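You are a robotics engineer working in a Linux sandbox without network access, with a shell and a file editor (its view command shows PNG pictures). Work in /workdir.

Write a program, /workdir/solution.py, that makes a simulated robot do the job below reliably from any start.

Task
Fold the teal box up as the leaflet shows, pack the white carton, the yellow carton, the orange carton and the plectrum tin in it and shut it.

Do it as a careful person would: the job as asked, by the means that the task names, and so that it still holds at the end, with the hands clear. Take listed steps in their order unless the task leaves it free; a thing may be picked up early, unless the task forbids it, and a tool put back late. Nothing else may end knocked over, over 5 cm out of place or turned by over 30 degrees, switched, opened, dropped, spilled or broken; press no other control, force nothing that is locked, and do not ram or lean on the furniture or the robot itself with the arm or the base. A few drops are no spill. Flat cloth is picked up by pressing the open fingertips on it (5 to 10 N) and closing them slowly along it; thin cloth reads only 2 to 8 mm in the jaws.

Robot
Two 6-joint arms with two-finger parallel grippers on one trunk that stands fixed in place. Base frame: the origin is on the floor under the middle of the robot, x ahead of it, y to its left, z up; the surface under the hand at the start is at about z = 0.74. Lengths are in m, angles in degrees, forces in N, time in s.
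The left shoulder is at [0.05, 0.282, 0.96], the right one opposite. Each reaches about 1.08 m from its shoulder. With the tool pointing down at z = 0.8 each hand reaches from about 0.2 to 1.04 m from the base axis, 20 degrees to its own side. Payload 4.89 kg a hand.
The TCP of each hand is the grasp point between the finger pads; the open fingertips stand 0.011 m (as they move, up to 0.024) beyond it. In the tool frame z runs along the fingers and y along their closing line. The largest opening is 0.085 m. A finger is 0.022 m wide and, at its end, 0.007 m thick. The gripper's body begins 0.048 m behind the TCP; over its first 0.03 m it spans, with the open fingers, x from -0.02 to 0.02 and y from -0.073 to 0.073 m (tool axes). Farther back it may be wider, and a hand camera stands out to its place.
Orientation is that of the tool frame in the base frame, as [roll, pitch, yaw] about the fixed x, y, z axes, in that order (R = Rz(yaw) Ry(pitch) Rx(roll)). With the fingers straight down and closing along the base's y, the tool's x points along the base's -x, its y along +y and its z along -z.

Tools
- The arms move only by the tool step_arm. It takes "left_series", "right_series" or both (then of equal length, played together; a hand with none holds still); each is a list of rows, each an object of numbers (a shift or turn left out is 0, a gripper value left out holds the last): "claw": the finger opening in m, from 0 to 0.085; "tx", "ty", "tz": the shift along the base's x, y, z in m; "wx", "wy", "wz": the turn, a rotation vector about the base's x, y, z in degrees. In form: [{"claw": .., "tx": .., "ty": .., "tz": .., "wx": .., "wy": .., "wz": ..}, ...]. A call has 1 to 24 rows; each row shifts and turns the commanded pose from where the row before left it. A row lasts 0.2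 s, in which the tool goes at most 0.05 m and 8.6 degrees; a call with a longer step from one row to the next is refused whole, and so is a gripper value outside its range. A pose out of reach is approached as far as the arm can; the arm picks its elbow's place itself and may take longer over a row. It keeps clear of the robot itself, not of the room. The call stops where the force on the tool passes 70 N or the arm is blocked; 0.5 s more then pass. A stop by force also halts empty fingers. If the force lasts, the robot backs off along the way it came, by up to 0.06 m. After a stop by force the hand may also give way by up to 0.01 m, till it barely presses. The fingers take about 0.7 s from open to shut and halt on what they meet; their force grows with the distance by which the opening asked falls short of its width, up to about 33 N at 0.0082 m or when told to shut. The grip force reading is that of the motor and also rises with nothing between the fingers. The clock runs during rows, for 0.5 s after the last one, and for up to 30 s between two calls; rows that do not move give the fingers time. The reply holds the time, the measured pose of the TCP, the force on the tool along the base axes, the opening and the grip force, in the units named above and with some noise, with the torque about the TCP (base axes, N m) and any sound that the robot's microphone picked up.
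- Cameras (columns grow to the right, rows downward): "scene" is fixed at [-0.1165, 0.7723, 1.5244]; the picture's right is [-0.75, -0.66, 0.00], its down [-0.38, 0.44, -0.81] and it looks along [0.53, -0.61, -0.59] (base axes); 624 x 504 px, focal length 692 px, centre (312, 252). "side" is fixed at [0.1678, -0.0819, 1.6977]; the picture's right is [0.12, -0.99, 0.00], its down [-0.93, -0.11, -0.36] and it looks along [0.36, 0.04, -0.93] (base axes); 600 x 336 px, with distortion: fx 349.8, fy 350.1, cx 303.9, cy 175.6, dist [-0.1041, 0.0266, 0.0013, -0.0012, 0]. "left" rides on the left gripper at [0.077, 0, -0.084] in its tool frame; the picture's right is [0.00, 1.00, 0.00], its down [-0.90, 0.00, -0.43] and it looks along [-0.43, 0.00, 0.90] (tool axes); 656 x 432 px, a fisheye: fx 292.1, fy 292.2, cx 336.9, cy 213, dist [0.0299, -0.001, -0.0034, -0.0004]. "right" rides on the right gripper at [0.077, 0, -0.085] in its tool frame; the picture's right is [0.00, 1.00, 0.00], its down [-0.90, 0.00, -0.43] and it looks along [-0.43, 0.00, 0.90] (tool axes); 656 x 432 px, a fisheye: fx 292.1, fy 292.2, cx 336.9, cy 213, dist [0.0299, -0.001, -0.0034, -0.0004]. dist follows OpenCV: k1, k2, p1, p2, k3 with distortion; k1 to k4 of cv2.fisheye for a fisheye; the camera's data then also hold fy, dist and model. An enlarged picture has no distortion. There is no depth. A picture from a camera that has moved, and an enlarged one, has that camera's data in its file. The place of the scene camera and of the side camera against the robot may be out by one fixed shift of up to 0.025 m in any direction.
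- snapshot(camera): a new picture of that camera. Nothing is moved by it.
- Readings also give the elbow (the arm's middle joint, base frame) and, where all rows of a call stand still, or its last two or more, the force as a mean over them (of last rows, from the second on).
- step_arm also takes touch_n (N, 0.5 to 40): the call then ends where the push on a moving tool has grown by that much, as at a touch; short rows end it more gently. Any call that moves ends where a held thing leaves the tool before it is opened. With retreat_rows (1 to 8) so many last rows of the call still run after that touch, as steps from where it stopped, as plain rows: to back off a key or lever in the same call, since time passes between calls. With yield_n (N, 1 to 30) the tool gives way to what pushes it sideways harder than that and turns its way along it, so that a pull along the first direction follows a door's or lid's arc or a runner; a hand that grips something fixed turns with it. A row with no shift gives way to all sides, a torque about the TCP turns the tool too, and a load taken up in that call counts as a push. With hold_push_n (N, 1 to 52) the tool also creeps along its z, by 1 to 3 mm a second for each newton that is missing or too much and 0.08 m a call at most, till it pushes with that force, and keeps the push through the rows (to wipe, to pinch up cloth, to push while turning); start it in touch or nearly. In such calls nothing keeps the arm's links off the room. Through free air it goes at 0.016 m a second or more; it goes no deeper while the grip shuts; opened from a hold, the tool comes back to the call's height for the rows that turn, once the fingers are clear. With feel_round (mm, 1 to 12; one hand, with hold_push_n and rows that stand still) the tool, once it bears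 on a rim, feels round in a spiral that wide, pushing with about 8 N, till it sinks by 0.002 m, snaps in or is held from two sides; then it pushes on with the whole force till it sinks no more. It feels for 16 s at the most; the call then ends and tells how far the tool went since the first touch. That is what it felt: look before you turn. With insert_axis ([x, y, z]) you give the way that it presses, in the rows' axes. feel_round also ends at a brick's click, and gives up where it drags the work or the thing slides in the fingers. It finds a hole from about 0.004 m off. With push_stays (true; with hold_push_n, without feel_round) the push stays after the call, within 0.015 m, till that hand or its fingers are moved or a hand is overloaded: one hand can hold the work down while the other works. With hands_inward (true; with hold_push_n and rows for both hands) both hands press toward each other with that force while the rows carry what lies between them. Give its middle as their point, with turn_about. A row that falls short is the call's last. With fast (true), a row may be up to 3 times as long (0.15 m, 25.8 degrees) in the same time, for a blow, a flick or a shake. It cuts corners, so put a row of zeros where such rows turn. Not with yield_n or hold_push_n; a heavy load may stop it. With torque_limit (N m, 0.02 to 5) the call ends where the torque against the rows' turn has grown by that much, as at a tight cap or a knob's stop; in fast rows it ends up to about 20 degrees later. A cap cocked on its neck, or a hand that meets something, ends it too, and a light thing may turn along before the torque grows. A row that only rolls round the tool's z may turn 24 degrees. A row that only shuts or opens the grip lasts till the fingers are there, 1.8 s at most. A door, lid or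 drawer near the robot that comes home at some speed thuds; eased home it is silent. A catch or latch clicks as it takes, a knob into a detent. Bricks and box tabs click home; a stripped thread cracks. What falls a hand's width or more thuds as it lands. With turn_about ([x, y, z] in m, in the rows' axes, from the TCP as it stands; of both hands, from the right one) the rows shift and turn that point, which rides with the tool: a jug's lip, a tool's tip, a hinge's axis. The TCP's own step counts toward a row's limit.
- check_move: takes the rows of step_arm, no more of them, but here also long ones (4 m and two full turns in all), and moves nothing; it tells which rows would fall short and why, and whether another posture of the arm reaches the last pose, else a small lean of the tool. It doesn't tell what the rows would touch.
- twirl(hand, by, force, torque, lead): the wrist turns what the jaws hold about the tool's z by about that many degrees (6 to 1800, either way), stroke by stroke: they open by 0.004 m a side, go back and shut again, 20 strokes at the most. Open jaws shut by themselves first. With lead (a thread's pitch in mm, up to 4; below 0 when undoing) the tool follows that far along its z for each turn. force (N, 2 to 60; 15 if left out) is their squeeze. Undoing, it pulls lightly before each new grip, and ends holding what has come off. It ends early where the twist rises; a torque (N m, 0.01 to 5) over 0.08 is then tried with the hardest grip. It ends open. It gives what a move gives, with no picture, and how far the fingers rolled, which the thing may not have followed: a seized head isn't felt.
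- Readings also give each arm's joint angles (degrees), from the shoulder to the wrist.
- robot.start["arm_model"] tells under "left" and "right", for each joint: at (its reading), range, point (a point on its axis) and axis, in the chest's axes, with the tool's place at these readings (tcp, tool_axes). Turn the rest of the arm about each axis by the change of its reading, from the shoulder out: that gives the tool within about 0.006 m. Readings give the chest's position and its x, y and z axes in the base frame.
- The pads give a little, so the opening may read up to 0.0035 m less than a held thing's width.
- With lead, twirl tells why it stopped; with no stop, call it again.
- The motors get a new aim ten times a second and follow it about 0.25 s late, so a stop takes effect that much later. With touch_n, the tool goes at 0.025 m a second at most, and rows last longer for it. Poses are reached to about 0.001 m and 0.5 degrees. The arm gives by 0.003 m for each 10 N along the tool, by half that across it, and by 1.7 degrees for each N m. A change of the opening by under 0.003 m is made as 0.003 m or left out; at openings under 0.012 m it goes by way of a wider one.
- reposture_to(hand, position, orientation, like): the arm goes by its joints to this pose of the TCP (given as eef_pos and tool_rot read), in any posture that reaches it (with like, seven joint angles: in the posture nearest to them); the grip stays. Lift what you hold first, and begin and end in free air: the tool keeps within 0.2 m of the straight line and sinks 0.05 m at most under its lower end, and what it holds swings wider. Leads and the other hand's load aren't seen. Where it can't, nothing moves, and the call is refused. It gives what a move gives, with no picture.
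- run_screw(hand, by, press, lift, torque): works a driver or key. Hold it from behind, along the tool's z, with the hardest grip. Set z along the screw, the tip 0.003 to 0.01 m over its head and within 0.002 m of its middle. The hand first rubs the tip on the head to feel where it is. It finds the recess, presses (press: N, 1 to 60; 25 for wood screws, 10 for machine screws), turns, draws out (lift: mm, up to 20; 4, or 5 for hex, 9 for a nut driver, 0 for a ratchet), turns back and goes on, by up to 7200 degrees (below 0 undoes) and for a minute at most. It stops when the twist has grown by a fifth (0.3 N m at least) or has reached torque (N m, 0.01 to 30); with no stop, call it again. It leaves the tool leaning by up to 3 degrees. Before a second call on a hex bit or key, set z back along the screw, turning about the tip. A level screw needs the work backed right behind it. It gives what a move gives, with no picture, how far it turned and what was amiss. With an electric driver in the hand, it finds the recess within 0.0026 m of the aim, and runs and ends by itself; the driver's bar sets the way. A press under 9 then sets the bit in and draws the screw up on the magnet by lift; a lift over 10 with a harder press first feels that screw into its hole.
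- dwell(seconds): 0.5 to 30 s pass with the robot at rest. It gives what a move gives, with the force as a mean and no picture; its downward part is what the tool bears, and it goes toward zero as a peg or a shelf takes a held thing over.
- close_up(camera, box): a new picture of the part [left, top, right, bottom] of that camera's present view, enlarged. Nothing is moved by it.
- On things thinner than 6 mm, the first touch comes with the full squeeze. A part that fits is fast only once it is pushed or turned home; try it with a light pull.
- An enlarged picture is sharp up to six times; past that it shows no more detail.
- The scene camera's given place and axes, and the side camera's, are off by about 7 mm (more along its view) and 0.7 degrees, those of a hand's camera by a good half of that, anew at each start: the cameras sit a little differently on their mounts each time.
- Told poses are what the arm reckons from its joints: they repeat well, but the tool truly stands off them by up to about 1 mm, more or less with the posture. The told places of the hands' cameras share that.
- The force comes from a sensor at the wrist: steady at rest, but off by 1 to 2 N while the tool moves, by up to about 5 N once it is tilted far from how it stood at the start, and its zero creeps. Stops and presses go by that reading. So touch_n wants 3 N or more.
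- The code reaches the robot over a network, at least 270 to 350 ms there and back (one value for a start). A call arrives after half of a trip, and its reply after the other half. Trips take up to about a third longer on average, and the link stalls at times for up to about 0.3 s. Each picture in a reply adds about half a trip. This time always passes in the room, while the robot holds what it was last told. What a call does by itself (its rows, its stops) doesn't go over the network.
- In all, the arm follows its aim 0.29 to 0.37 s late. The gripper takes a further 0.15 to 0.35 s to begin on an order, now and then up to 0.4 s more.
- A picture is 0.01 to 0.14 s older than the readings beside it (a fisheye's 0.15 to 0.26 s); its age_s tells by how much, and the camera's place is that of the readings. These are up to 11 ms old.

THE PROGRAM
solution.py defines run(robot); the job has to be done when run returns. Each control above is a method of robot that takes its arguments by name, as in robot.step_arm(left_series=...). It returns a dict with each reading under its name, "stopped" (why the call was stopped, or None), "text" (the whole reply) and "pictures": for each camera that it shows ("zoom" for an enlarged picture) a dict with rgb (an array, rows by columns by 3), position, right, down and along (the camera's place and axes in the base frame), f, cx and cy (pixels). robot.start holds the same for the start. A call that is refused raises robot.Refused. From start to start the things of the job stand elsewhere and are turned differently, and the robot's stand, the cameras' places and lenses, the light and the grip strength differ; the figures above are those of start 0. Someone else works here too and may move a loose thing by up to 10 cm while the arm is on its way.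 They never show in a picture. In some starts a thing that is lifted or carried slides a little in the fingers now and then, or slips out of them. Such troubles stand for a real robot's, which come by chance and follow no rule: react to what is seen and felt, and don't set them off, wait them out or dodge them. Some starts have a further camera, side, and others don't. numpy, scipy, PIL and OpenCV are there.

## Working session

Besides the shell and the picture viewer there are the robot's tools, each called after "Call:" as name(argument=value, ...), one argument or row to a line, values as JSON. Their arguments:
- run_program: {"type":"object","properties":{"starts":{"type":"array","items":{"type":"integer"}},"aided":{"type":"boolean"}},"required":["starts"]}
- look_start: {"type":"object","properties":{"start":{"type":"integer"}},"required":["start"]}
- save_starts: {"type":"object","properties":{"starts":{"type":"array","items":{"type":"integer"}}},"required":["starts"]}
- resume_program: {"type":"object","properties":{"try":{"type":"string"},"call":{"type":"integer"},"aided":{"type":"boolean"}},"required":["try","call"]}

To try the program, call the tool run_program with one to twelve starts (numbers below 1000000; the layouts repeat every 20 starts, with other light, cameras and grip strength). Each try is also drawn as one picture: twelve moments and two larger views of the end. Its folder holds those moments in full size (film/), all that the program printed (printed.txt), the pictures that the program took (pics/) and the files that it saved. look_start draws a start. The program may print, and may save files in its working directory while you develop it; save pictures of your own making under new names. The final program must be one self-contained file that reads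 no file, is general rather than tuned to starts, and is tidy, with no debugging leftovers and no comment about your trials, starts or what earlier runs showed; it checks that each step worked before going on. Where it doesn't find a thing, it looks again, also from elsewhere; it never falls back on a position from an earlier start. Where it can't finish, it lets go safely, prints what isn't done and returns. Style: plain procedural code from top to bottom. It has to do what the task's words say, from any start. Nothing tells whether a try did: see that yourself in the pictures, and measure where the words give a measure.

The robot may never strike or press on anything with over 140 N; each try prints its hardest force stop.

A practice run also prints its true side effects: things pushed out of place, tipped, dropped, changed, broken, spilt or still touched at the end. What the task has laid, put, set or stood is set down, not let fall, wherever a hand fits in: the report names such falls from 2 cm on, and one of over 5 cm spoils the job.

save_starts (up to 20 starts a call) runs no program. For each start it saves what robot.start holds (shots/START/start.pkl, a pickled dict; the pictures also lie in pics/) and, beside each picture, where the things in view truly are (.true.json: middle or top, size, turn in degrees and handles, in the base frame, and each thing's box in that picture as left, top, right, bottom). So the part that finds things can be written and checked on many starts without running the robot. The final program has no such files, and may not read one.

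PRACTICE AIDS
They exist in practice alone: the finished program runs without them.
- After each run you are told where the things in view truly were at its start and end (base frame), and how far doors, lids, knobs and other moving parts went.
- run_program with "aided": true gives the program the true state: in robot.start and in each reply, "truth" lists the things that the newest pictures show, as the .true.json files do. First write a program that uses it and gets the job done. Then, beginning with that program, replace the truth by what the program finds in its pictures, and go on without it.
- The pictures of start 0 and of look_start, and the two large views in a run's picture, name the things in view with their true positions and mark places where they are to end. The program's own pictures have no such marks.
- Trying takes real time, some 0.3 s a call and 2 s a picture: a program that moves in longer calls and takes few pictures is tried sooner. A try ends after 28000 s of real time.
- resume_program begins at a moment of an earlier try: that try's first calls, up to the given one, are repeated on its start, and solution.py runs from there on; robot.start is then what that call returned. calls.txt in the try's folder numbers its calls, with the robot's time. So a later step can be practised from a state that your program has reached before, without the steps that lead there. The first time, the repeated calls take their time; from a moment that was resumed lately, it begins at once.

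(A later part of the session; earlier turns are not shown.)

```bash
cd /workdir && cat dev/see.py dev/things.py
```

```text
# ---------------------------------------------------------------- seeing the box

def both_sides(points):
    return points + [(-x, y) for x, y in points[::-1]]


# Panels of the flat blank: parent, a point on the hinge, the way the panel points from it, outline.
PANELS = {
    "floor": (None, (0, 0), 0, both_sides([(91.5, -59), (91.5, 59)])),
    "front": ("floor", (0, -59), -90, both_sides([(93, -104.2), (93, -59)])),
    "ledge": ("front", (0, -104.2), -90, both_sides([(88.5, -110.9), (88.5, -104.2)])),
    "inner": ("ledge", (0, -110.9), -90, both_sides([(32, -154.5), (35, -157.6), (65, -157.6), (68, -154.5), (86.5, -154.5), (88.5, -110.9)])),
    "back": ("floor", (0, 59), 90, both_sides([(93, 59), (93, 104)])),
    "lid": ("back", (0, 104), 90, both_sides([(87, 104), (87, 212)])),
    "flap": ("lid", (0, 212), 90, both_sides([(82, 212), (71, 249.5)])),
}
for name, s in (("left", -1), ("right", 1)):
    for part, parent, hinge, out, outline in (
            ("side", "floor", (91.5, 0), 90 - 90 * s, [(91.5, -56), (136.7, -56), (136.7, 56), (91.5, 56)]),
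            ("front ear", name + " side", (0, -56), -90, [(94.5, -56), (94.5, -115), (125, -115), (135, -96), (135, -56)]),
            ("back ear", name + " side", (0, 56), 90, [(94.5, 56), (135, 56), (135, 90), (125, 108.5), (94.5, 108.5)]),
            ("wing", "lid", (87, 0), 90 - 90 * s, [(87, 110.5), (95, 113), (105, 119.5), (115, 132.5), (122, 146.5), (124.7, 155), (124.7, 192.3), (87, 206.3)])):
        PANELS[f"{name} {part}"] = (parent, (s * hinge[0], hinge[1]), out, [(s * x, y) for x, y in outline][::s])


def look(hand):
    return {"hand": hand, **S["robot"].snapshot(camera=hand)["pictures"][hand]}


def eye(view):
    """Corrected place and axes of the camera that took a view."""
    fix = S["fix"][view["hand"]]
    axes = np.column_stack([view["right"], view["down"], view["along"]])
    return 1000 * np.array(view["position"]) + axes @ fix[:3], axes @ Rot.from_rotvec(fix[3:], degrees=True).as_matrix()


def project(view, points):
    place, axes = eye(view)
    p = (points - place) @ axes
    r = np.hypot(p[..., 0], p[..., 1]) + 1e-9
    a = np.minimum(np.arctan2(r, p[..., 2]), 1.6)
    a = a * np.polyval([*view["dist"][::-1], 1], a * a)
    return p[..., :2] * (a / r)[..., None] * [view["f"], view["fy"]] + [view["cx"], view["cy"]]


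def colours(view, pixels):
    pixels = pixels.astype(np.float32)
    return cv2.remap(view["rgb"].astype(np.float32), pixels[..., 0], pixels[..., 1], cv2.INTER_LINEAR)


def tealness(rgb):
    return (rgb[..., 1] + rgb[..., 2]) / 2 - rgb[..., 0]


def is_lit(rgb):
    return rgb.max(-1) > 55


def is_teal(rgb):
    return tealness(rgb) > 0.16 * rgb.max(-1) + 5


def grid(centre, yaw, half, step, z):
    """Level grid of points round a centre; rows run along the heading yaw."""
    u, v = np.meshgrid(*[np.arange(-round(h / step), round(h / step) + 1) * step for h in half])
    return np.array([*centre[:2], z]) + u[..., None] * heading(yaw) + v[..., None] * heading(yaw + 90)


def panel_frames(pose):
    frames = {None: (Rot.from_euler("z", pose["yaw"], degrees=True).as_matrix(), np.array([pose["x"], pose["y"], pose["z"] + 1.5]))}
    for name, (parent, hinge, out, _) in PANELS.items():
        R, t = frames[parent]
        Q = cv2.Rodrigues(np.radians(pose.get(name, 0)) * heading(out - 90))[0]
        frames[name] = R @ Q, t + R @ (np.eye(3) - Q) @ [*hinge, 0]
    return frames


def rim_of(outline, step=5):
    """Points along an outline, with the outward direction at each."""
    points, normals = [], []
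    for a, b in zip(np.array(outline), np.roll(outline, -1, 0)):
        n = int(np.ceil(np.linalg.norm(b - a) / step))
        points += [[*(a + (b - a) * k / n), 0] for k in range(n)]
        normals += [np.array([b[1] - a[1], a[0] - b[0], 0]) / np.linalg.norm(b - a) * (1 < k < n - 1) for k in range(n)]
    return np.array(points), np.array(normals)


RIMS = {name: rim_of(panel[3]) for name, panel in PANELS.items()}


def faces(view, pose, swell=0.0):
    """Rim of each panel's face that looks toward the camera, in the base frame."""
    frames, place, rims = panel_frames(pose), eye(view)[0], {}
    for name, (points, normals) in RIMS.items():
        R, t = frames[name]
        rims[name] = (points + swell * normals) @ R.T + t + 1.5 * R[:, 2] * np.sign((place - t) @ R[:, 2])
    return rims


def match_outline(view, pose, span):
    """Pairs the points on the box's outline in a view with the nearby edges of the teal."""
    rims = faces(view, pose)
    mask = np.zeros(view["rgb"].shape[:2], np.float32)
    for rim in rims.values():
        cv2.fillPoly(mask, [np.int32(16 * project(view, rim))], 1, shift=4)
    pixels = project(view, np.vstack(list(rims.values())))
    along = np.vstack([np.roll(p, -1, 0) - np.roll(p, 1, 0) for p in (project(view, rim) for rim in rims.values())])
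    swollen = project(view, np.vstack(list(faces(view, pose, 1.0).values()))) - pixels
    normal = along[:, ::-1] * [1, -1] / (np.linalg.norm(along, axis=1, keepdims=True) + 1e-9)
    normal *= np.sign(np.round((normal * swollen).sum(1, keepdims=True), 3))
    steps = np.arange(-span - 3, span + 3.1, 0.5)
    line = (pixels[:, None] + steps[:, None] * normal[:, None]).astype(np.float32)
    covered = cv2.remap(mask, line[..., 0], line[..., 1], cv2.INTER_LINEAR)
    free = normal.any(1) & (covered[:, (steps > 2) & (steps < 5)].max(1) < 0.1)
    rgb = colours(view, line)
    teal = tealness(rgb)
    fall = (teal[:, :-12] - teal[:, 12:] + 2 * (teal[:, 4:-8] - teal[:, 8:-4])) * is_teal(rgb[:, :-12]) * (~is_teal(rgb) & is_lit(rgb))[:, 12:]
    best, rows = (fall * (1 - 0.3 * np.abs(steps[6:-6]) / span)).argmax(1), np.arange(len(line))
    window = teal[rows[:, None], best[:, None] + np.arange(13)]
    inside = (window - window[:, -1:]) / (window[:, :1] - window[:, -1:] + 1e-6)
    offset = steps[best] + 0.5 * (np.clip(inside, 0, 1).sum(1) - 0.5)
    good = free & (fall[rows, best] > 0)
    expected = free & is_lit(rgb[:, np.abs(steps) < 4]).all(1)
    return good, normal[good], (pixels + offset[:, None] * normal)[good], expected.sum()


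def fit_box(views, pose, doubt, calibrate=False, spans=(12, 8, 5, 3, 3)):
    """Refines the entries of pose that have a doubt. Gives the pose and the share of the outline that agrees."""
    keys = list(doubt)
    start = np.array([pose[k] for k in keys] + [0.0] * 12 * calibrate)
    sigma = np.array([doubt[k] for k in keys] + [4, 4, 4, 0.6, 0.6, 0.6] * 2 * calibrate)

    def unpack(x):
        if calibrate:
            S["fix"] = dict(zip(HANDS, x[len(keys):].reshape(2, 6)))
        return {**pose, **dict(zip(keys, x))}

    def misses(x):
        p = unpack(x)
        return np.concatenate([((project(v, np.vstack(list(faces(v, p).values()))[good]) - found) * normal).sum(1)
                               for v, (good, normal, found, _) in zip(views, matches)])

    x = start.copy()
    for span in spans:
        matches = [match_outline(v, unpack(x), span) for v in views]
        miss = misses(x)
        J = np.column_stack([(misses(x + 0.1 * e) - miss) / 0.1 for e in np.eye(len(x))])
        step = np.zeros(len(x))
        for _ in range(8):
            w = 0.3 / (1 + ((miss + J @ step) / (span / 4)) ** 2)
            step = -np.linalg.solve(J.T * w @ J + np.diag(sigma ** -2.0), J.T * w @ miss + (x - start) / sigma ** 2)
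        x += step
    miss = misses(x)
    return unpack(x), (np.abs(miss) < 1.5).sum() / max(20, sum(m[3] for m in matches))


def search_box(views, pose, yaws, half, step=5):
    """Slides the box's outline over the teal that the views show on the table and gives the best pose."""
    z = pose["z"] + 3
    table = grid([pose["x"], pose["y"]], 0, np.add(half, 300), step, z)
    evidence = [2 * np.float32(is_teal(rgb)) - np.float32(is_lit(rgb) | is_teal(rgb)) for rgb in (colours(v, project(v, table)) for v in views)]
    best = -np.inf, pose
    for yaw in yaws:
        score = 0
        for view, seen in zip(views, evidence):
            place, shape = eye(view)[0], np.zeros((600 // step + 1,) * 2, np.float32)
            for rim in faces(view, {**pose, "yaw": yaw}).values():
                shadow = place + (rim - place) * (place[2] - z) / np.maximum(place[2] - rim[:, 2:], 10)
                cv2.fillPoly(shape, [np.int32(16 * (shadow[:, :2] - [pose["x"], pose["y"]] + 300) / step)], 1, shift=4)
            score = score + cv2.matchTemplate(seen, shape, cv2.TM_CCORR)
        row, column = np.unravel_index(score.argmax(), score.shape)
        if score.max() > best[0]:
            x, y, _ = table[row + 300 // step, column + 300 // step]
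            best = score.max(), {**pose, "x": x, "y": y, "yaw": yaw}
    return best[1]


# ---------------------------------------------------------------- seeing the cartons, the tin and the table

CARTONS = ("white carton", "yellow carton", "orange carton")
TIN = "plectrum tin"


def peaks(score, least):
    return np.argwhere((score > least) & (score == cv2.dilate(score, np.ones((9, 9)))))


def apart(found):
    kept = []
    for one in sorted(found, key=lambda f: -f["score"]):
        if all(np.linalg.norm(one["at"] - k["at"]) > 27 for k in kept):
            kept.append(one)
    return kept


def carton_top(step):
    """Brightness of a carton's top: a dark bar with six dots, and a line of print beside it."""
    u, v, _ = grid([0, 0], 0, (38, 15), step, 0).transpose(2, 0, 1)
    bar = np.hypot(np.maximum(abs(u) - 25, 0), np.maximum(abs(v - 6) - 2, 0))
    dots = np.hypot((u % 8.9) - 4.45, v - 6) + 9 * (abs(u) > 27)
    top = 1 - np.clip((5 - bar) / step + 0.5, 0, 1) + np.clip((2.5 - dots) / step + 0.5, 0, 1) - 0.3 * (abs(u) < 31) * (abs(v + 8.7) < 3.5)
    return cv2.GaussianBlur(np.float32(top), (0, 0), 1.2 / step)


def cartons_in(view, centre, half, step=2.0, yaws=range(0, 180, 6), least=0.76):
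    """Cartons with their tops level with centre and within half of it, the best first."""
    found = []
    for yaw in yaws:
        points = grid(centre, yaw, (half + 40, half + 16), step, centre[2])
        rgb = colours(view, project(view, points))
        red = cv2.GaussianBlur(rgb[..., 0], (0, 0), 0.7)
        light = cv2.morphologyEx(red, cv2.MORPH_CLOSE, np.ones((int(18 / step) | 1, 1)))
        for top in (carton_top(step), carton_top(step)[::-1, ::-1].copy()):
            score = cv2.matchTemplate((red + 5) / (light + 5), top, cv2.TM_CCOEFF_NORMED)
            for row, column in peaks(score, least):
                patch = rgb[row:row + top.shape[0], column:column + top.shape[1]]
                colour = np.median(patch[top > 0.93], axis=0)
                if tealness(colour) < 0.1 * colour[0] and colour[0] > 60 and patch[..., 0].std() > 0.1 * colour[0]:
                    found.append({"score": score[row, column], "at": points[row + top.shape[0] // 2, column + top.shape[1] // 2], "yaw": yaw, "colour": colour})
    return apart(found)


def tins_in(view, centre, half, step=2.0, least=0.75):
    """The same for the tin, which is red, or white where it glares, but never yellowish like the table."""
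    points = grid(centre, 0, (half + 36, half + 36), step, centre[2])
    rgb = colours(view, project(view, points))
    yellow = (rgb[..., 1] - rgb[..., 2]) / (rgb[..., 0] + 1)
    metal = np.clip(1.6 - 9 * yellow, 0, 1) * (rgb[..., 0] > rgb[..., 1] - 8) * (rgb[..., 0] > 45)
    around, place = grid([0, 0], 0, (36, 36), step, 0)[..., :2], eye(view)[0]
    wall = 16 / (place[2] - centre[2] + 16) * (half < 30)
    discs = [24 * (1 - k * wall) - np.linalg.norm(around - k * wall * (place - centre)[:2], axis=2) for k in (0, 0.5, 1)]
    shape = np.float32(np.clip(np.max(discs, axis=0) / step + 0.5, 0, 1))
    score = cv2.matchTemplate(np.float32(metal), shape, cv2.TM_CCOEFF) / (shape.var() * shape.size)
    n = len(shape) // 2
    return apart([{"score": score[r, c], "at": points[r + n, c + n], "yaw": 0} for r, c in peaks(score, least)])


def steepest_rise(profile, places, allowed):
    rise = profile[6:] - profile[:-6]
    return places[3:-3][np.argmax(np.convolve(rise, [1, 2, 3, 2, 1], "same") * allowed[3:-3])]


def measure_table(views):
    """Finds the table's near edge, its two ends and the foot of the leaflet, from how warm the colours are."""
    points = grid([600, 0], 0, (450, 700), 4, S["box"]["z"])
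    x, y, near = points[0, :, 0], points[:, 0, 1], abs(local(points.reshape(-1, 3)).reshape(points.shape) - [0, 46, 0])
    rgb = np.stack([colours(view, project(view, points)) for view in views])
    usable = is_lit(rgb) & ~is_teal(rgb)
    warm = ((rgb[..., 0] - rgb[..., 2]) / (rgb.max(-1) + 1) * usable).sum(0) / np.maximum(usable.sum(0), 1)
    blank = (near[..., 0] < 143) & (near[..., 1] < 210)
    wood = np.median(warm[~blank & (near[..., 0] < 220) & (near[..., 1] < 150)])
    warm = np.where(blank, 1, np.minimum(warm / wood, 1))
    edge = steepest_rise(np.median(warm[abs(y) < 400], 0), x, (x > 190) & (x < S["box"]["x"]))
    across = np.percentile(warm[:, (x > edge + 60) & (x < edge + 400)], 80, 1) * (abs(y) < 670)
    paper = cv2.morphologyEx(np.uint8(warm < 0.45), cv2.MORPH_OPEN, np.ones((15, 15)))[abs(y) < 300].any(0) & (x > edge + 300)
    return {"edge": edge, "right": y[(across < 0.85) & (y < 0)].max(), "left": y[(across < 0.85) & (y > 0)].min(),
            "leaflet": x[paper].min() if paper.any() else x[-1]}
```

```bash
cd /workdir && cat dev/dbg.py dev/mk.py dev/vw.py dev/util.py; cat runs/040_start20/log.txt | cut -c1-200 | head -150
```

```text
# ================================================================ development hooks
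import pickle, base64, sys
np.set_printoptions(precision=1, suppress=True, linewidth=200)
LOG = open("log.txt", "w")
DBG = {"truth": {}, "n": 0}
NAMES = {"front wall": "front", "wall top": "ledge", "inner wall": "inner", "back wall": "back", "lid": "lid", "lid flap": "flap", "left lid wing": "left wing", "right lid wing": "right wing"}
def note(s):
    LOG.write(s + "\n"); LOG.flush()
def caller(skip=("move", "go", "_move", "dmove", "dsight_box", "dlook", "caller", "<listcomp>")):
    f, out = sys._getframe(), []
    while f and len(out) < 2:
        if f.f_code.co_name not in skip: out.append(f.f_code.co_name)
        f = f.f_back
    return "<".join(out)
def true_box():
    T = DBG["truth"]; out = {}
    if "teal box" in T:
        b = T["teal box"]; out.update(x=1000 * b["centre"][0], y=1000 * b["centre"][1], yaw=b["yaw"])
    for n, t in T.items():
        if n.startswith("teal box ") and "now" in t:
            out[NAMES.get(n[9:], n[9:])] = t["now"]
    return out
def short(n): return "".join(w[0] for w in n.split()).upper() if " " in n else n
class Spy:
    def __init__(s, robot): s.robot = robot; s.Refused = robot.Refused; s.start = robot.start
    def __getattr__(s, name):
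        def call(**k):
            r = getattr(s.robot, name)(**k); DBG["n"] += 1
            if "truth" in r: DBG["truth"] = {t["name"]: t for t in r["truth"]}
            return r
        return call
_move, _look, _sight_box, _insist, _sight_thing, _sight_held = move, look, sight_box, insist, sight_thing, sight_held
def dmove(paths, **k):
    try: return _move(paths, **k)
    finally:
        r = S["reply"]; s = f"#{DBG['n']} t={r['t']} {caller()}"
        for h in paths:
            s += f" {h[0]} {local(fingertips(h))} err {local(measured(h)[0]) - local(S['aim'][h][0])} F {turned(-S['box']['yaw']).apply(force(h))} o {gap(h):.1f}"
        for h in set(S["holding"]) - set(paths): s += f" | hold {turned(-S['box']['yaw']).apply(force(h))}"
        if r["stopped"]: s += " STOP " + r["stopped"][:110]
        extra = [l for l in r["text"].split("\n") if not re.match(r"(left|right)_(eef|tool|ft|opening|gripper|joint|elbow|mean|still)|(left|right) joints allow|chest|t:|stopped", l)]
        note(s + " " + " ".join(extra)[:300])
def dlook(hand):
    v = DBG["view"] = _look(hand)
    pickle.dump(dict(n=DBG["n"], where=caller(), view=v, box=dict(S["box"]), fix=S["fix"], truth=DBG["truth"], true=true_box(), things=S.get("things"), tips=fingertips(hand)), open("views.pkl", "ab"))
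    return v
def dsight_box(hand, *changed):
    before = dict(S["box"])
    if AIDED:
        v = look(hand); S["box"].update(true_box())
        p = fit_box([v], S["box"], {"x": 8, "y": 8, "yaw": 4}, spans=(4, 3, 3))[0]
        d = np.array([p[k] - S["box"][k] for k in ("x", "y", "yaw")])
        if np.hypot(*d[:2]) < 2.5 and abs(d[2]) < 1: S["box"].update(p)
        else: note(f"   fit off {d}")
    else: _sight_box(hand, *changed)
    b, t = S["box"], true_box()
    s = f"#{DBG['n']} BOX {caller()} {np.array([b['x'], b['y'], b['yaw']])} moved {np.array([b[k] - before[k] for k in ('x', 'y', 'yaw')])}"
    if "x" in t: s += f" err {np.array([b['x'] - t['x'], b['y'] - t['y'], wrapped(b['yaw'] - t['yaw'])])}"
    s += " " + " ".join(f"{short(k)}={b[k]:.0f}" + (f"({t[k]:.0f})" if k in t and abs(t[k] - b[k]) > 2 else "") for k in list(PANELS)[1:] if abs(b[k]) > 2 or abs(t.get(k, 0)) > 2)
    note(s)
def dthing(f):
    def g(hand, name):
        r = f(hand, name); th = r if isinstance(r, dict) else S["things"][name]; t = DBG["truth"].get(name)
        s = f"#{DBG['n']} THING {f.__name__} {name} local {local(th['at'])} yaw {th['yaw']:.0f} " + (f"score {r['score']:.2f} off {th['at'] - fingertips(hand)}" if isinstance(r, dict) else f"moved {r:.1f}")
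        if t: s += f" err {th['at'] - 1000 * np.array(t['centre']) - height_of(name) / 2 * UP} {wrapped(th['yaw'] - t['yaw'], 180):.0f} tilt {t['tilt']}"
        note(s); return r
    return g
def dinsist(what, step, *a):
    DBG["steps"] = DBG.get("steps", 0) + 1
    if RESUME and DBG["steps"] <= RESUME["steps"]:
        if DBG["steps"] == RESUME["steps"]: S.update(RESUME["S"])
        elif DBG["steps"] == 1: S.update({k: v for k, v in RESUME["first"].items()})
        return
    note(f"== {DBG['steps']} {what}")
    _insist(what, step, *a)
    state = {k: v for k, v in S.items() if k not in ("robot", "reply")}
    pickle.dump(dict(steps=DBG["steps"], t=S["reply"]["t"], n=DBG["n"], S=state), open("states.pkl", "ab"))
    if DBG["steps"] == 1: note(f"z {S['box']['z']:.1f} table {S['table']} fix {S['fix']}")
    if STOP and STOP in what: raise GiveUp("stop")
_print = print
def print(*a): note("PRINT " + " ".join(map(str, a))); _print(*a)
move, look, sight_box, insist, sight_thing, sight_held = dmove, dlook, dsight_box, dinsist, dthing(_sight_thing), dthing(_sight_held)
_run = run
def run(robot):
    if RESUME:
        DBG["n"] = RESUME["n"]
        if "left_eef_pos" not in robot.start: robot.start = robot.dwell(seconds=0.5); DBG["n"] += 1
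    _run(Spy(robot))
"""mk.py [final] [aided] [stop=words] [from=RUN:STEP] [exp=file]"""
import sys, glob, pickle, base64, os, ast
os.chdir('/workdir')
a = dict((x.split('=') + [True])[:2] for x in sys.argv[1:])
s = ''.join(open(f'dev/{n}.py').read() for n in ('core', 'see', 'things', 'track', 'fold', 'job'))
if 'final' not in a:
    if 'exp' in a: s += open(f"dev/{a['exp']}.py").read()
    s += open('dev/dbg.py').read() + f"AIDED = {'aided' in a}\nSTOP = {a.get('stop')!r}\n"
    if 'from' in a:
        r, k = a['from'].split(':'); d = glob.glob(f'runs/{r}*')[0]
        def states(d):
            f = open(d + '/states.pkl', 'rb'); out = []
            while True:
                try: out.append(pickle.load(f))
                except EOFError: return out
        st = states(d); x = [x for x in st if x['steps'] == int(k)][0]
        import re
        m = re.search(r'b64decode\("(.*)"\)', open(d + '/solution.py').read())
        x['first'] = st[0]['S'] if st[0]['steps'] == 1 else pickle.loads(base64.b64decode(m.group(1)))['first']
        s += f'RESUME = pickle.loads(base64.b64decode("{base64.b64encode(pickle.dumps(x)).decode()}"))\n'
        print(os.path.basename(d), 'call', x['n'], 't', x['t'], [l.strip() for l in open(d + '/calls.txt') if l.split()[0] == str(x['n'])])
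    else: s += 'RESUME = None\n'
ast.parse(s); open('solution.py', 'w').write(s)
os.system('python3 -m pyflakes solution.py 2>/dev/null | head')
import pickle,glob,time,sys
from PIL import Image
exec(''.join(open(f'/workdir/dev/{n}.py').read() for n in ('core','see','things','track','fold','job')))
np.set_printoptions(precision=1,suppress=True,linewidth=200)
def views_of(run):
    out=[]
    for d in sorted(glob.glob(f'/workdir/runs/{run}*')):
        try: f=open(d+'/views.pkl','rb')
        except FileNotFoundError: continue
        while True:
            try: out.append(dict(pickle.load(f),run=d.split('/')[-1]))
            except EOFError: break
    return out
def draw(r,pose=None,matches=False,scale=1):
    S['fix']=r['fix']; v=r['view']; im=cv2.resize(v['rgb'],None,fx=scale,fy=scale,interpolation=cv2.INTER_CUBIC).copy()
    if pose:
        for rim in faces(v,pose).values(): cv2.polylines(im,[np.int32(16*((project(v,rim)+.5)*scale-.5))],True,(255,0,0),1,cv2.LINE_AA,4)
        if matches:
            for p in match_outline(v,pose,matches)[2]: cv2.circle(im,tuple(np.int32(16*((p+.5)*scale-.5))),24,(255,255,0),-1,cv2.LINE_AA,4)
    cv2.putText(im,f"{r['run'][:3]}#{r['n']} {r['where']}",(5,15),0,.5,(255,255,0),1)
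    return im
def sheet(ims,cols,w=None):
    if w: ims=[cv2.resize(i,(w,i.shape[0]*w//i.shape[1]),interpolation=cv2.INTER_AREA) for i in ims]
    ims=ims+[ims[0]*0]*(-len(ims)%cols)
    Image.fromarray(np.vstack([np.hstack(ims[i:i+cols]) for i in range(0,len(ims),cols)])).save('/tmp/m.png')
if __name__=='__main__' and len(sys.argv)>2 and sys.argv[0].endswith('vw.py'):
    R={r['n']:r for r in views_of(sys.argv[1])}
    o=dict((a.split('=')+[1])[:2] for a in sys.argv[2:] if not a.isdigit())
    sheet([draw(R[int(n)],None if 'plain' in o else {**R[int(n)]['box'],**(R[int(n)]['true'] if 'true' in o else {})},int(o.get('m',0))) for n in sys.argv[2:] if n.isdigit()],int(o.get('c',3)),int(o.get('w',0)))
import numpy as np, json, cv2, glob, pickle
from PIL import Image
def load(png):
    c=json.load(open(png[:-4]+'.json'))
    for k in ('position','right','down','along','dist'):
        if k in c: c[k]=np.array(c[k],float)
    c['rgb']=np.array(Image.open(png).convert('RGB'))
    return c
def project(c,P):
    P=np.asarray(P,float); d=P-c['position']
    x=d@c['right']; y=d@c['down']; z=d@c['along']
    fy=c.get('fy',c['f'])
    m=c.get('model')
    if m=='fisheye':
        r=np.hypot(x,y)+1e-12; th=np.arctan2(r,z); k=c['dist']
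        td=th*(1+k[0]*th**2+k[1]*th**4+k[2]*th**6+k[3]*th**8)
        u=x/r*td; v=y/r*td
    else:
        u=x/z; v=y/z
        if m=='radial':
            k1,k2,p1,p2,k3=c['dist']; r2=u*u+v*v; g=1+k1*r2+k2*r2**2+k3*r2**3
            u,v=u*g+2*p1*u*v+p2*(r2+2*u*u), v*g+p1*(r2+2*v*v)+2*p2*u*v
    return np.stack([c['cx']+c['f']*u,c['cy']+fy*v],-1)
def ortho(c,origin,yaw,xr,yr,res,z):
    xs=np.arange(xr[0],xr[1],res); ys=np.arange(yr[1],yr[0],-res)
    X,Y=np.meshgrid(xs,ys); a=np.radians(yaw)
    P=np.stack([origin[0]+X*np.cos(a)-Y*np.sin(a),origin[1]+X*np.sin(a)+Y*np.cos(a),np.full_like(X,z)],-1)
    uv=project(c,P).astype(np.float32)
    return cv2.remap(c['rgb'],uv[...,0],uv[...,1],cv2.INTER_CUBIC)
== 1 find the blank and the things to pack
#1 t=1.4 survey<insist l [-295.6  183.8  345.2] err [-0.3  0.2  0.1] F [ 0.4 -0.2 -0.4] o 85.3 r [208.8  94.7 345.1] err [0. 0. 0.] F [-0.  -0.2 -0.3] o 85.3 
#2 t=3.8 look_round<survey l [-189.9  -30.9  345.3] err [ 0.1 -0.9  0.3] F [ 0.8  0.4 -0.3] o 0.0 r [190.5 -29.9 345.3] err [0.6 0.  0.3] F [-0.  -0.1 -0.4] o 0.0 
#5 t=7.0 look_round<survey l [-190.   130.   345.2] err [ 0.  -0.   0.2] F [ 0.   0.1 -0.9] o 0.0 r [190.7 129.8 345.4] err [ 0.8 -0.2  0.4] F [-0.6 -0.7  0.4] o 0.0 
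#8 t=12.2 look_round<survey l [-104.7    6.5  215.1] err [0.2 0.3 0.1] F [ 0.2  0.2 -0.4] o 0.0 r [112.6  44.2 215.1] err [ 0.8 -0.1  0.1] F [-0.1  0.1  0. ] o 0.0 
#11 t=16.9 look_round<survey l [-137.9  -40.2  189.4] err [-0.6 -0.  -0.6] F [ 0.1  0.  -0.9] o 0.0 r [159.2  12.3 190.4] err [1.1 0.4 0.4] F [-0.5 -0.9  0.1] o 0.0 
#14 t=21.3 survey<insist r [ 1.   0.5 15.2] err [1.  0.5 0.2] F [-0.2  0.2 -0.4] o 0.0 
#15 t=23.9 survey<insist r [1.  0.2 4.9] err [0. 0. 0.] F [0.3 0.  0.1] o 0.0 STOP stopped in row 9 (right hand): the force on the tool changed by as much as was asked; the commanded pose now l 
#16 t=26.4 survey<insist r [153.9   5.7 190.3] err [-0.   0.5  0.3] F [-0.4 -0.6  0.6] o 0.0 
z 739.8 table {'edge': np.float64(287.99999999999994), 'right': np.float64(-672.0), 'left': np.float64(576.0), 'leaflet': np.float64(812.0)} fix {'left': array([-3.2,  4.5, -4.4, -0. ,  0.3, -0. ]), '
== 2 move the white carton aside
#19 t=35.6 stand_aside<move_aside r [269.8  23.7 190.3] err [0.3 0.2 0.3] F [-0.1  0.6 -0.2] o 36.0 
#20 t=38.3 pick_up<move_aside l [-154.7 -105.8   54.4] err [-0.9  0.2 -0.6] F [ 0.1 -0.1 -0.8] o 47.9 
#21 THING sight_thing white carton local [-154.9 -105.    20. ] yaw 33 moved 3.0 err [ 1.7 -0.3 -0.2] 0 tilt 0
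#22 t=40.8 pick_up<move_aside l [-155.8 -105.    54.4] err [-0.9  0.  -0.6] F [ 0.4 -0.1 -0.3] o 47.9 
#23 THING sight_thing white carton local [-154.9 -105.    20. ] yaw 33 moved 0.0 err [ 1.7 -0.3 -0.2] 0 tilt 0
#24 t=43.3 pick_up<move_aside l [-155.7 -105.    54.4] err [-0.8  0.  -0.6] F [ 0.5 -0.2 -0.3] o 47.9 
#25 t=46.3 pick_up<move_aside l [-155.4 -104.6    7.7] err [-0.5  0.4 -0.3] F [ 0.6 -0.  -0.6] o 47.9 
#26 t=47.8 pick_up<move_aside l [-155.4 -104.9    7.3] err [-0.6  0.1 -1. ] F [ 0.5  0.1 -0.5] o 32.0 
#27 t=49.4 pick_up<move_aside l [-155.4 -104.7   38.2] err [-0.6  0.3 -0.1] F [ 0.1 -0.4 -1.8] o 32.0 
#28 t=51.6 put_down<move_aside l [-172.7 -147.8   37.7] err [-1.1  0.2 -0.6] F [ 0.   0.  -1.6] o 32.0 
#29 THING sight_held white carton local [-172.4 -146.7   49.7] yaw 180 score 0.90 off [ 1.  -0.5 12. ] err [ 2.3 -0.4 -1.5] 0 tilt 0
#30 t=53.4 put_down<move_aside l [-172.5 -148.7   37.5] err [-0.5  0.4 -0.8] F [ 0.1 -0.2 -1.2] o 32.0 
#31 t=56.6 put_down<move_aside l [-173.4 -148.6    7.1] err [0. 0. 0.] F [ 0.2  0.1 -0.5] o 32.0 STOP stopped in row 12 (left hand): the force on the tool changed by as much as was asked; the commande
#32 t=58.6 let_go<put_down l [-173.4 -148.7    8. ] err [ 0.  -0.1  0. ] F [ 0.3 -0.4 -0.4] o 40.3 
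#33 t=60.2 let_go<put_down l [-173.1 -148.9   33. ] err [ 0.2 -0.3  0. ] F [ 0.1 -0.2 -0.6] o 40.3 
#34 t=61.9 put_down<move_aside l [-171.4 -147.9   75.2] err [ 0.2 -0.1  0.2] F [ 0.2 -0.1 -1. ] o 40.3 
#35 THING sight_thing white carton local [-172.4 -149.1   20. ] yaw 0 moved 1.4 err [ 1.  -1.  -0.2] 0 tilt 0
== 3 fold the right side
#36 t=65.0 stand_aside<settle l [-263.4  -63.1  189.7] err [-0.1 -0.3 -0.3] F [ 0.4 -0.1 -0.4] o 36.4 
#37 t=69.2 settle<hold r [-0.6  0.1  3.1] err [-0.6 -0.   7. ] F [ 1.5 -2.8 17. ] o 79.2 
#38 t=71.8 settle<hold r [47.5 30.4  2.8] err [-3.   0.5  6.7] F [-5.1 -1.9 14.6] o 79.2 
#40 t=76.2 retire<settle r [150.   29.9 160.3] err [ 0.1 -0.1  0.3] F [-1.  -0.5  0.9] o 59.8 
#41 BOX settle<hold [517.6   6.7 -92.4] moved [-2.4  6.7 -2.4] err [-0.4 -1.3 -0.4] 
#42 t=78.1 retire<hold r [148.3  36.8 160.4] err [-0.2  0.6  0.4] F [-0.4 -0.   0.3] o 59.8 
#43 t=82.7 press_on<hold l [-39.4  -0.7   6.9] err [ 0.5 -0.7 -0.4] F [ 0.2 -0.4  1.2] o 60.5 
#44 t=85.2 press_on<hold l [-39.4  -1.1   6. ] err [ 0.9 -1.2 -2.2] F [-4.6 -1.3 23.9] o 64.4 
#45 BOX hold<fold_side [517.8   6.9 -92.4] moved [ 0.2  0.3 -0. ] err [-0.2 -1.1 -0.4] 
#46 t=89.6 prise<crease r [125.3  -0.6   8.4] err [-0.6 -0.7  0.3] F [-0.1 -0.4  0.7] o 35.6 | hold [-4.5 -2.8 31. ] 
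#47 t=91.4 prise<crease r [125.3  -0.2   4.7] err [0. 0. 0.] F [-0.5 -0.4  1.1] o 35.6 | hold [-4.6 -2.1 30.4] STOP stopped in row 5 (right hand): the force on the tool changed by as much as was asked
#48 t=93.4 prise<crease r [116.1   0.    4.7] err [4.  0.1 0.4] F [11.7 -1.   4.5] o 38.2 | hold [-5.  -2.1 30.4] 
#49 t=94.6 prise<crease r [115.8   0.1   4.6] err [4.6 0.2 0.3] F [13.9 -1.5  5. ] o 38.5 | hold [-5.  -2.  30.4] 
#50 t=97.3 prise<crease r [105.2   0.2  32.4] err [4.9 0.2 0.8] F [13.7 -0.5  7.3] o 38.5 | hold [-5.6 -2.  30.2] 
#51 t=98.9 prise<crease r [125.4   0.   30.4] err [-0.3  0.  -0.1] F [-0.8 -0.4  0.5] o 36.0 | hold [-5.7 -2.2 30.9] 
#53 t=108.1 bend<crease r [48.7  0.1 24.7] err [1.8 0.1 2. ] F [ 6.  -1.5  7.5] o 36.7 | hold [-5.1 -2.  30.2] 
#54 t=110.4 bend<crease r [109.8  -0.1  77.3] err [ 0.1 -0.1 -0.8] F [-0.6 -0.7 -0.2] o 36.0 | hold [-5.3 -1.7 30.4] 
#55 t=114.0 retire<confirm r [149.2  36.4 159.1] err [ 0.6  0.1 -0.9] F [-0.4 -0.9  0.2] o 60.1 | hold [-5.1 -1.7 30.5] 
#56 BOX confirm<fold_side [518.1   6.7 -92.6] moved [ 0.3 -0.3 -0.1] err [ 0.1 -1.3  0.4] RS=81
== 4 fold the left side
#58 t=117.8 retire<hold l [-152.    23.3  159.8] err [-0.8  0.1 -0.2] F [-0.1  0.4 -0.5] o 59.8 
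#59 t=120.8 press_on<hold r [40.5  1.1  7.2] err [0.4 1.1 0.1] F [ 0.  -0.7  4.2] o 60.1 
#60 t=122.7 press_on<hold r [40.2  0.7  6.5] err [-0.3  0.7 -1.6] F [ 2.3 -1.4 23.7] o 64.4 
#61 BOX hold<fold_side [518.6   7.9 -92.7] moved [ 0.5  1.3 -0.2] err [ 0.6 -0.1  0.3] RS=81
#62 t=126.9 prise<crease l [-126.3   -0.3    8.2] err [-0.6 -0.3  0. ] F [ 0.2 -0.4 -0.4] o 36.4 | hold [ 1.3 -1.8 29.3] 
#63 t=128.6 prise<crease l [-125.9   -0.2    4.2] err [0. 0. 0.] F [ 0.3  0.  -0.4] o 36.4 | hold [ 1.6 -1.5 29. ] STOP stopped in row 4 (left hand): the force on the tool changed by as much as was as
#64 t=130.6 prise<crease l [-116.     0.3    4.1] err [-4.   0.3  0.4] F [-12.3  -1.1   2.2] o 38.9 | hold [ 2.1 -1.6 29.4] 
#65 t=133.3 prise<crease l [-104.8    0.6   32.9] err [-3.8  0.5  1.3] F [-11.   -0.7   4.4] o 38.9 | hold [ 2.5 -1.3 29. ] 
#66 t=135.1 prise<crease l [-126.5    0.5   31.2] err [-0.8  0.6  0.1] F [ 0.5  0.1 -0.7] o 36.4 | hold [ 2.  -1.8 28.8] 
#68 t=144.2 bend<crease l [-48.    0.2  25. ] err [-1.1  0.3  2.2] F [-5.  -1.4  6.6] o 37.4 | hold [ 2.2 -1.4 28.9] 
#69 t=146.6 bend<crease l [-110.3   -0.5   78. ] err [-0.5 -0.5 -0.2] F [-0.1 -0.4 -0.7] o 36.4 | hold [ 2.  -0.7 28.4] 
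#70 t=150.0 retire<confirm l [-151.6   22.6  160. ] err [-0.3 -0.2 -0.1] F [ 0.1  0.4 -0.8] o 60.5 | hold [ 1.9 -1.2 28.8] 
#71 BOX confirm<fold_side [519.2   7.5 -92.8] moved [ 0.6 -0.5 -0.1] err [1.2 0.5 0.2] LS=81 RS=81
== 5 fold the left front ear
#72 t=151.9 retire<hold l [-152.1   21.8  159.9] err [-0.7 -0.8 -0.2] F [ 0.3  0.2 -0.8] o 60.5 | hold [ 1.6 -1.2 29. ] 
#73 BOX hold<fold_ear [519.    7.4 -92.8] moved [-0.2 -0.  -0. ] err [1.  0.4 0.2] LS=81 RS=81
#74 t=156.3 fold_ear<insist l [-152.1  -92.    11.8] err [-0.7 -0.  -0.8] F [ 0.3  0.1 -0.4] o 60.5 | hold [ 1.5 -2.3 30. ] 
#75 t=161.1 fold_ear<insist l [-103.2  -24.2   14.4] err [-3.9 -4.2  1.3] F [-13.7 -17.8   7.7] o 62.3 | hold [11.4 12.7 26.7] 
#76 t=165.2 fold_ear<insist l [-94.  -79.4  74.5] err [-0.5  0.6 -0.5] F [ 0.1 -0.5 -0.7] o 60.1 | hold [-4.6  0.1 10.1] 
#77 t=168.8 retire<confirm l [-152.1   23.8  159.8] err [-0.8  1.2 -0.2] F [-0.   0.4 -0.9] o 60.1 | hold [-3.2  0.7  9.1] 
#78 BOX confirm<fold_ear [537.1 -14.8 -97.9] moved [ 18.  -22.3  -5.1] err [1.1 0.2 0.1] LS=81 LFE=14 RS=76
PRINT Trying again to fold the left front ear: the left front ear stands at 14 degrees only
#79 t=173.0 stand_aside<stand_back l [-265.8  -57.1  189.7] err [-1.1 -0.1 -0.3] F [ 0.5 -0.2 -0.3] o 36.0 | hold [-3.3  0.4  8.8] 
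#81 t=177.9 stand_aside<stand_back r [270.3  16.1 189.3] err [ 0.2 -1.1 -0.6] F [ 0.2  0.6 -0.5] o 35.6 
#82 t=179.2 stand_aside<settle l [-265.3  -56.7  189.2] err [-0.6  0.3 -0.8] F [ 0.  -0.2 -0.5] o 36.0 
#83 t=183.4 settle<hold r [-1.1 -1.1  3. ] err [-1.1 -1.1  6.9] F [ 2.8 -3.7 18.4] o 79.2 
#84 t=185.6 settle<hold r [-12.3 -16.3   3. ] err [-0.1  2.5  6.7] F [ 4.3  6.7 18.2] o 79.6 
#85 t=189.1 retire<settle r [149.7  28.9 159.9] err [-0.3 -1.2 -0.2] F [-0.9 -0.2  0.6] o 60.1 
#86 BOX settle<hold [526.   -3.7 -95.5] moved [ 6.  -3.7 -5.5] err [ 0.  -0.7 -0.5] LS=81 LFE=14 RS=76
#87 t=191.1 stand_aside<settle l [-267.8  -45.2  189.2] err [-1.   0.8 -0.8] F [ 0.2 -0.3 -0.5] o 36.0 
#88 t=196.1 settle<hold r [-0.6 -1.   3. ] err [-0.6 -1.   6.7] F [ 1.9 -3.8 19.1] o 79.6 
#89 t=198.2 settle<hold r [-2.4 -4.5  3.2] err [0.5 1.8 6.9] F [ 5.2  2.6 18. ] o 79.6 
#91 t=202.8 retire<settle r [149.8  30.  160.9] err [-0.2  0.   0.7] F [-0.3 -0.9  0.7] o 60.5 
#92 BOX settle<hold [524.8  -3.  -95.4] moved [ 4.8 -3.  -5.4] err [-0.2 -1.  -0.4] LS=81 LFE=14 RS=76
#93 t=204.8 stand_aside<settle l [-267.1  -44.5  189. ] err [-0.2  1.1 -1. ] F [ 0.  -0.3 -0.6] o 36.0 
#94 t=210.7 settle<hold r [-1.1 -0.2  3. ] err [-1.2 -0.2  6.9] F [ 1.  -3.7 17.5] o 79.2 
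#95 t=212.1 settle<hold r [-2.1 -2.9  3.2] err [0.3 2.  7.1] F [ 3.8  1.2 15.8] o 79.2 
#96 t=215.8 retire<settle r [149.   30.3 160.1] err [-1.1  0.3  0.1] F [-0.4 -0.1  0.8] o 60.1 
#97 BOX settle<hold [524.9  -1.9 -95.4] moved [ 4.9 -1.9 -5.4] err [-0.1 -0.9 -0.4] LS=81 LFE=14 RS=76
#98 t=217.8 stand_aside<settle l [-267.8  -44.3  189.1] err [-0.9  1.1 -0.9] F [ 0.2 -0.4 -0.9] o 36.0 
#99 t=222.7 settle<hold r [-2.1 -0.2  3.3] err [-2.1 -0.2  7.2] F [ 1.6 -4.6 18.4] o 79.2 
#100 t=224.1 settle<hold r [-3.  -3.2  2.9] err [-1.7  1.8  6.8] F [ 2.4  2.3 17.3] o 79.2 
#101 t=227.9 retire<settle r [148.4  29.7 159.4] err [-1.5 -0.3 -0.7] F [-0.4 -0.4  0.5] o 60.1 
#102 BOX settle<hold [524.6  -1.4 -95.4] moved [ 4.6 -1.4 -5.4] err [ 0.6 -0.4 -0.4] LS=81 LFE=14 RS=76
PRINT Trying again to fold the left front ear: the box does not slide to its place
#103 t=229.8 stand_aside<stand_back l [-267.4  -45.2  189.3] err [-0.5  0.4 -0.7] F [ 0.4 -0.4 -0.6] o 36.0 
#104 t=233.4 stand_aside<stand_back r [268.9   5.2 189.5] err [-1.7 -0.6 -0.5] F [ 0.1  0.8 -0.5] o 36.0 
#105 t=234.8 stand_aside<settle l [-267.4  -45.2  189.3] err [-0.5  0.4 -0.7] F [ 0.3 -0.3 -0.5] o 36.0 
#106 t=239.0 settle<hold r [-2.8 -0.9  3.5] err [-2.8 -0.9  7.2] F [ 1.7 -3.7 18.5] o 79.6 
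#107 t=240.4 settle<hold r [-2.8 -3.1  3.3] err [-2.   1.5  7. ] F [ 1.8  2.1 17.7] o 79.6 
#108 t=244.3 retire<settle r [147.3  29.7 159.4] err [-2.7 -0.3 -0.7] F [-0.5 -0.7  0.5] o 60.1 
#109 BOX settle<hold [524.1  -1.3 -95.3] moved [ 4.1 -1.3 -5.3] err [ 0.1 -0.3 -0.3] LS=81 LFE=14 RS=76
#110 t=246.2 stand_aside<settle l [-267.5  -44.1  189.2] err [-0.6  1.  -0.8] F [ 0.  -0.2 -0.5] o 36.0 
#111 t=251.2 settle<hold r [-2.7 -1.4  2.9] err [-2.8 -1.4  6.5] F [ 2.1 -4.4 20.8] o 79.9 
#112 t=252.6 settle<hold r [-3.1 -3.7  2.9] err [-2.4  0.5  6.6] F [ 2.7  0.2 19.6] o 79.6 
#113 t=256.5 retire<settle r [147.2  29.4 159.1] err [-2.8 -0.6 -0.9] F [-0.7 -0.5  0.7] o 59.8 
#114 BOX settle<hold [524.2  -0.8 -95.3] moved [ 4.2 -0.8 -5.3] err [ 0.2  0.2 -0.3] LS=81 LFE=14 RS=76
#115 t=258.4 stand_aside<settle l [-268.   -44.2  189.2] err [-1.1  1.  -0.8] F [ 0.6  0.2 -0.3] o 36.0 
#116 t=264.0 settle<hold r [-3.4 -0.5  3.3] err [-3.5 -0.5  7. ] F [ 1.  -3.7 19.5] o 79.6 
#117 t=265.4 settle<hold r [-3.3 -3.   2.9] err [-3.   1.2  6.6] F [ 2.2  0.6 18.5] o 79.6 
#119 t=270.1 retire<settle r [149.4  29.6 160.8] err [-0.6 -0.4  0.7] F [-0.1 -0.2  0.5] o 60.1 
#120 BOX settle<hold [523.7  -1.1 -95.2] moved [ 3.7 -1.1 -5.2] err [-0.3 -1.1 -0.2] LS=81 LFE=14 RS=76
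#121 t=272.1 stand_aside<settle l [-268.4  -43.   189.2] err [-1.4  1.6 -0.8] F [ 0.  -0.3 -0.6] o 36.0 
#122 t=277.0 settle<hold r [-0.7 -0.1  3.2] err [-0.7 -0.1  7.1] F [ 1.7 -3.1 17.3] o 79.2 
#123 t=278.4 settle<hold r [-1.1 -2.   3.1] err [-0.4  1.7  7. ] F [ 1.2  1.8 16.5] o 79.2 
#124 t=282.1 retire<settle r [149.7  29.7 160.2] err [-0.3 -0.3  0.2] F [-0.1 -0.5  0.7] o 59.8 
#125 BOX settle<hold [523.3  -0.2 -95.1] moved [ 3.3 -0.2 -5.1] err [ 0.3 -0.2 -0.1] LS=81 LFE=14 RS=76
PRINT Trying again to fold the left front ear: the box does not slide to its place
#126 t=284.1 stand_aside<stand_back l [-267.5  -43.2  189.1] err [-0.4  0.8 -0.9] F [ 0.2 -0.5  0. ] o 36.0 
#127 t=287.7 stand_aside<stand_back r [270.6   3.5 189.8] err [-0.2 -0.7 -0.1] F [-0.3  0.4  0.3] o 35.6 
#128 t=289.1 stand_aside<settle l [-267.4  -43.1  189.2] err [-0.3  0.9 -0.8] F [ 0.3 -0.3 -0.2] o 36.0 
#129 t=293.2 settle<hold r [-1.1 -0.4  3.1] err [-1.1 -0.4  6.8] F [ 2.8 -4.5 20.7] o 79.6 
#130 t=294.6 settle<hold r [-1.1 -1.8  3.2] err [-1.1  1.5  6.9] F [ 1.3  1.6 17.7] o 79.6 
#132 t=299.2 retire<settle r [149.9  30.2 160.7] err [-0.1  0.2  0.7] F [-0.6 -0.3  0.7] o 59.8 
#133 BOX settle<hold [522.8  -0.9 -95.1] moved [ 2.8 -0.9 -5.1] err [-0.2 -0.9 -0.1] LS=81 LFE=14 RS=76
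#134 t=301.3 stand_aside<settle l [-267.5  -43.1  189.2] err [-0.3  1.  -0.8] F [ 0.5 -0.1 -0.5] o 36.0 
#135 t=306.9 settle<hold r [-1.3 -0.4  3.4] err [-1.3 -0.4  7.3] F [ 1.1 -4.1 17.8] o 79.2 
#136 t=308.2 settle<hold r [-1.9 -1.9  3.3] err [-1.3  1.   7.2] F [ 1.9  0.6 17.4] o 79.2 
#138 t=312.9 retire<settle r [149.7  30.6 160.6] err [-0.3  0.6  0.6] F [-0.5 -0.2  0.4] o 59.8 
#139 BOX settle<hold [522.5  -0.9 -95.1] moved [ 2.5 -0.9 -5.1] err [ 0.5 -0.9 -0.1] LS=81 LFE=14 RS=76
#140 t=314.8 stand_aside<settle l [-267.5  -42.6  189.2] err [-0.3  1.3 -0.8] F [ 0.4 -0.1 -0.5] o 36.0 
#141 t=320.4 settle<hold r [-1.6  0.3  3.3] err [-1.6  0.2  7.3] F [ 1.7 -3.9 19.4] o 78.8 
#142 t=321.8 settle<hold r [-2.1 -1.4  3.3] err [-1.5  1.1  7.3] F [ 1.8  0.4 17.7] o 78.8 
#143 t=325.5 retire<settle r [148.7  30.5 160. ] err [-1.3  0.5 -0.2] F [-0.1  0.   0.7] o 60.5 
#144 BOX settle<hold [522.9  -1.1 -95.1] moved [ 2.9 -1.1 -5.1] err [-0.1 -1.1 -0.1] LS=81 LFE=14 RS=76
#145 t=327.5 stand_aside<settle l [-267.6  -42.9  189.2] err [-0.4  0.9 -0.8] F [ 0.1 -0.4 -0.4] o 36.0 
#146 t=333.1 settle<hold r [-1.  -0.2  3.2] err [-1.  -0.2  7.1] F [ 1.  -3.6 18.5] o 79.2 
#147 t=334.6 settle<hold r [-2.  -1.9  3.2] err [-1.3  1.1  6.9] F [ 1.7 -0.2 18.4] o 79.6 
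#148 t=338.5 retire<settle r [149.1  29.2 159.8] err [-1.  -0.8 -0.3] F [-0.5 -0.2  0.5] o 60.5 
#149 BOX settle<hold [522.9  -0.9 -95.1] moved [ 2.9 -0.9 -5.1] err [ 0.9 -0.9 -0.1] LS=81 LFE=14 RS=76
PRINT Trying again to fold the left front ear: the box does not slide to its place
PRINT The job is not done: could not fold the left front ear
#150 t=340.4 stand_aside<stand_back l [-267.4  -42.8  189.2] err [-0.3  1.  -0.8] F [ 0.4 -0.4 -0.3] o 36.0 
#151 t=344.0 stand_aside<stand_back r [269.7   3.3 189.2] err [-1.  -0.6 -0.8] F [-0.1  0.5  0.4] o 36.4 
```

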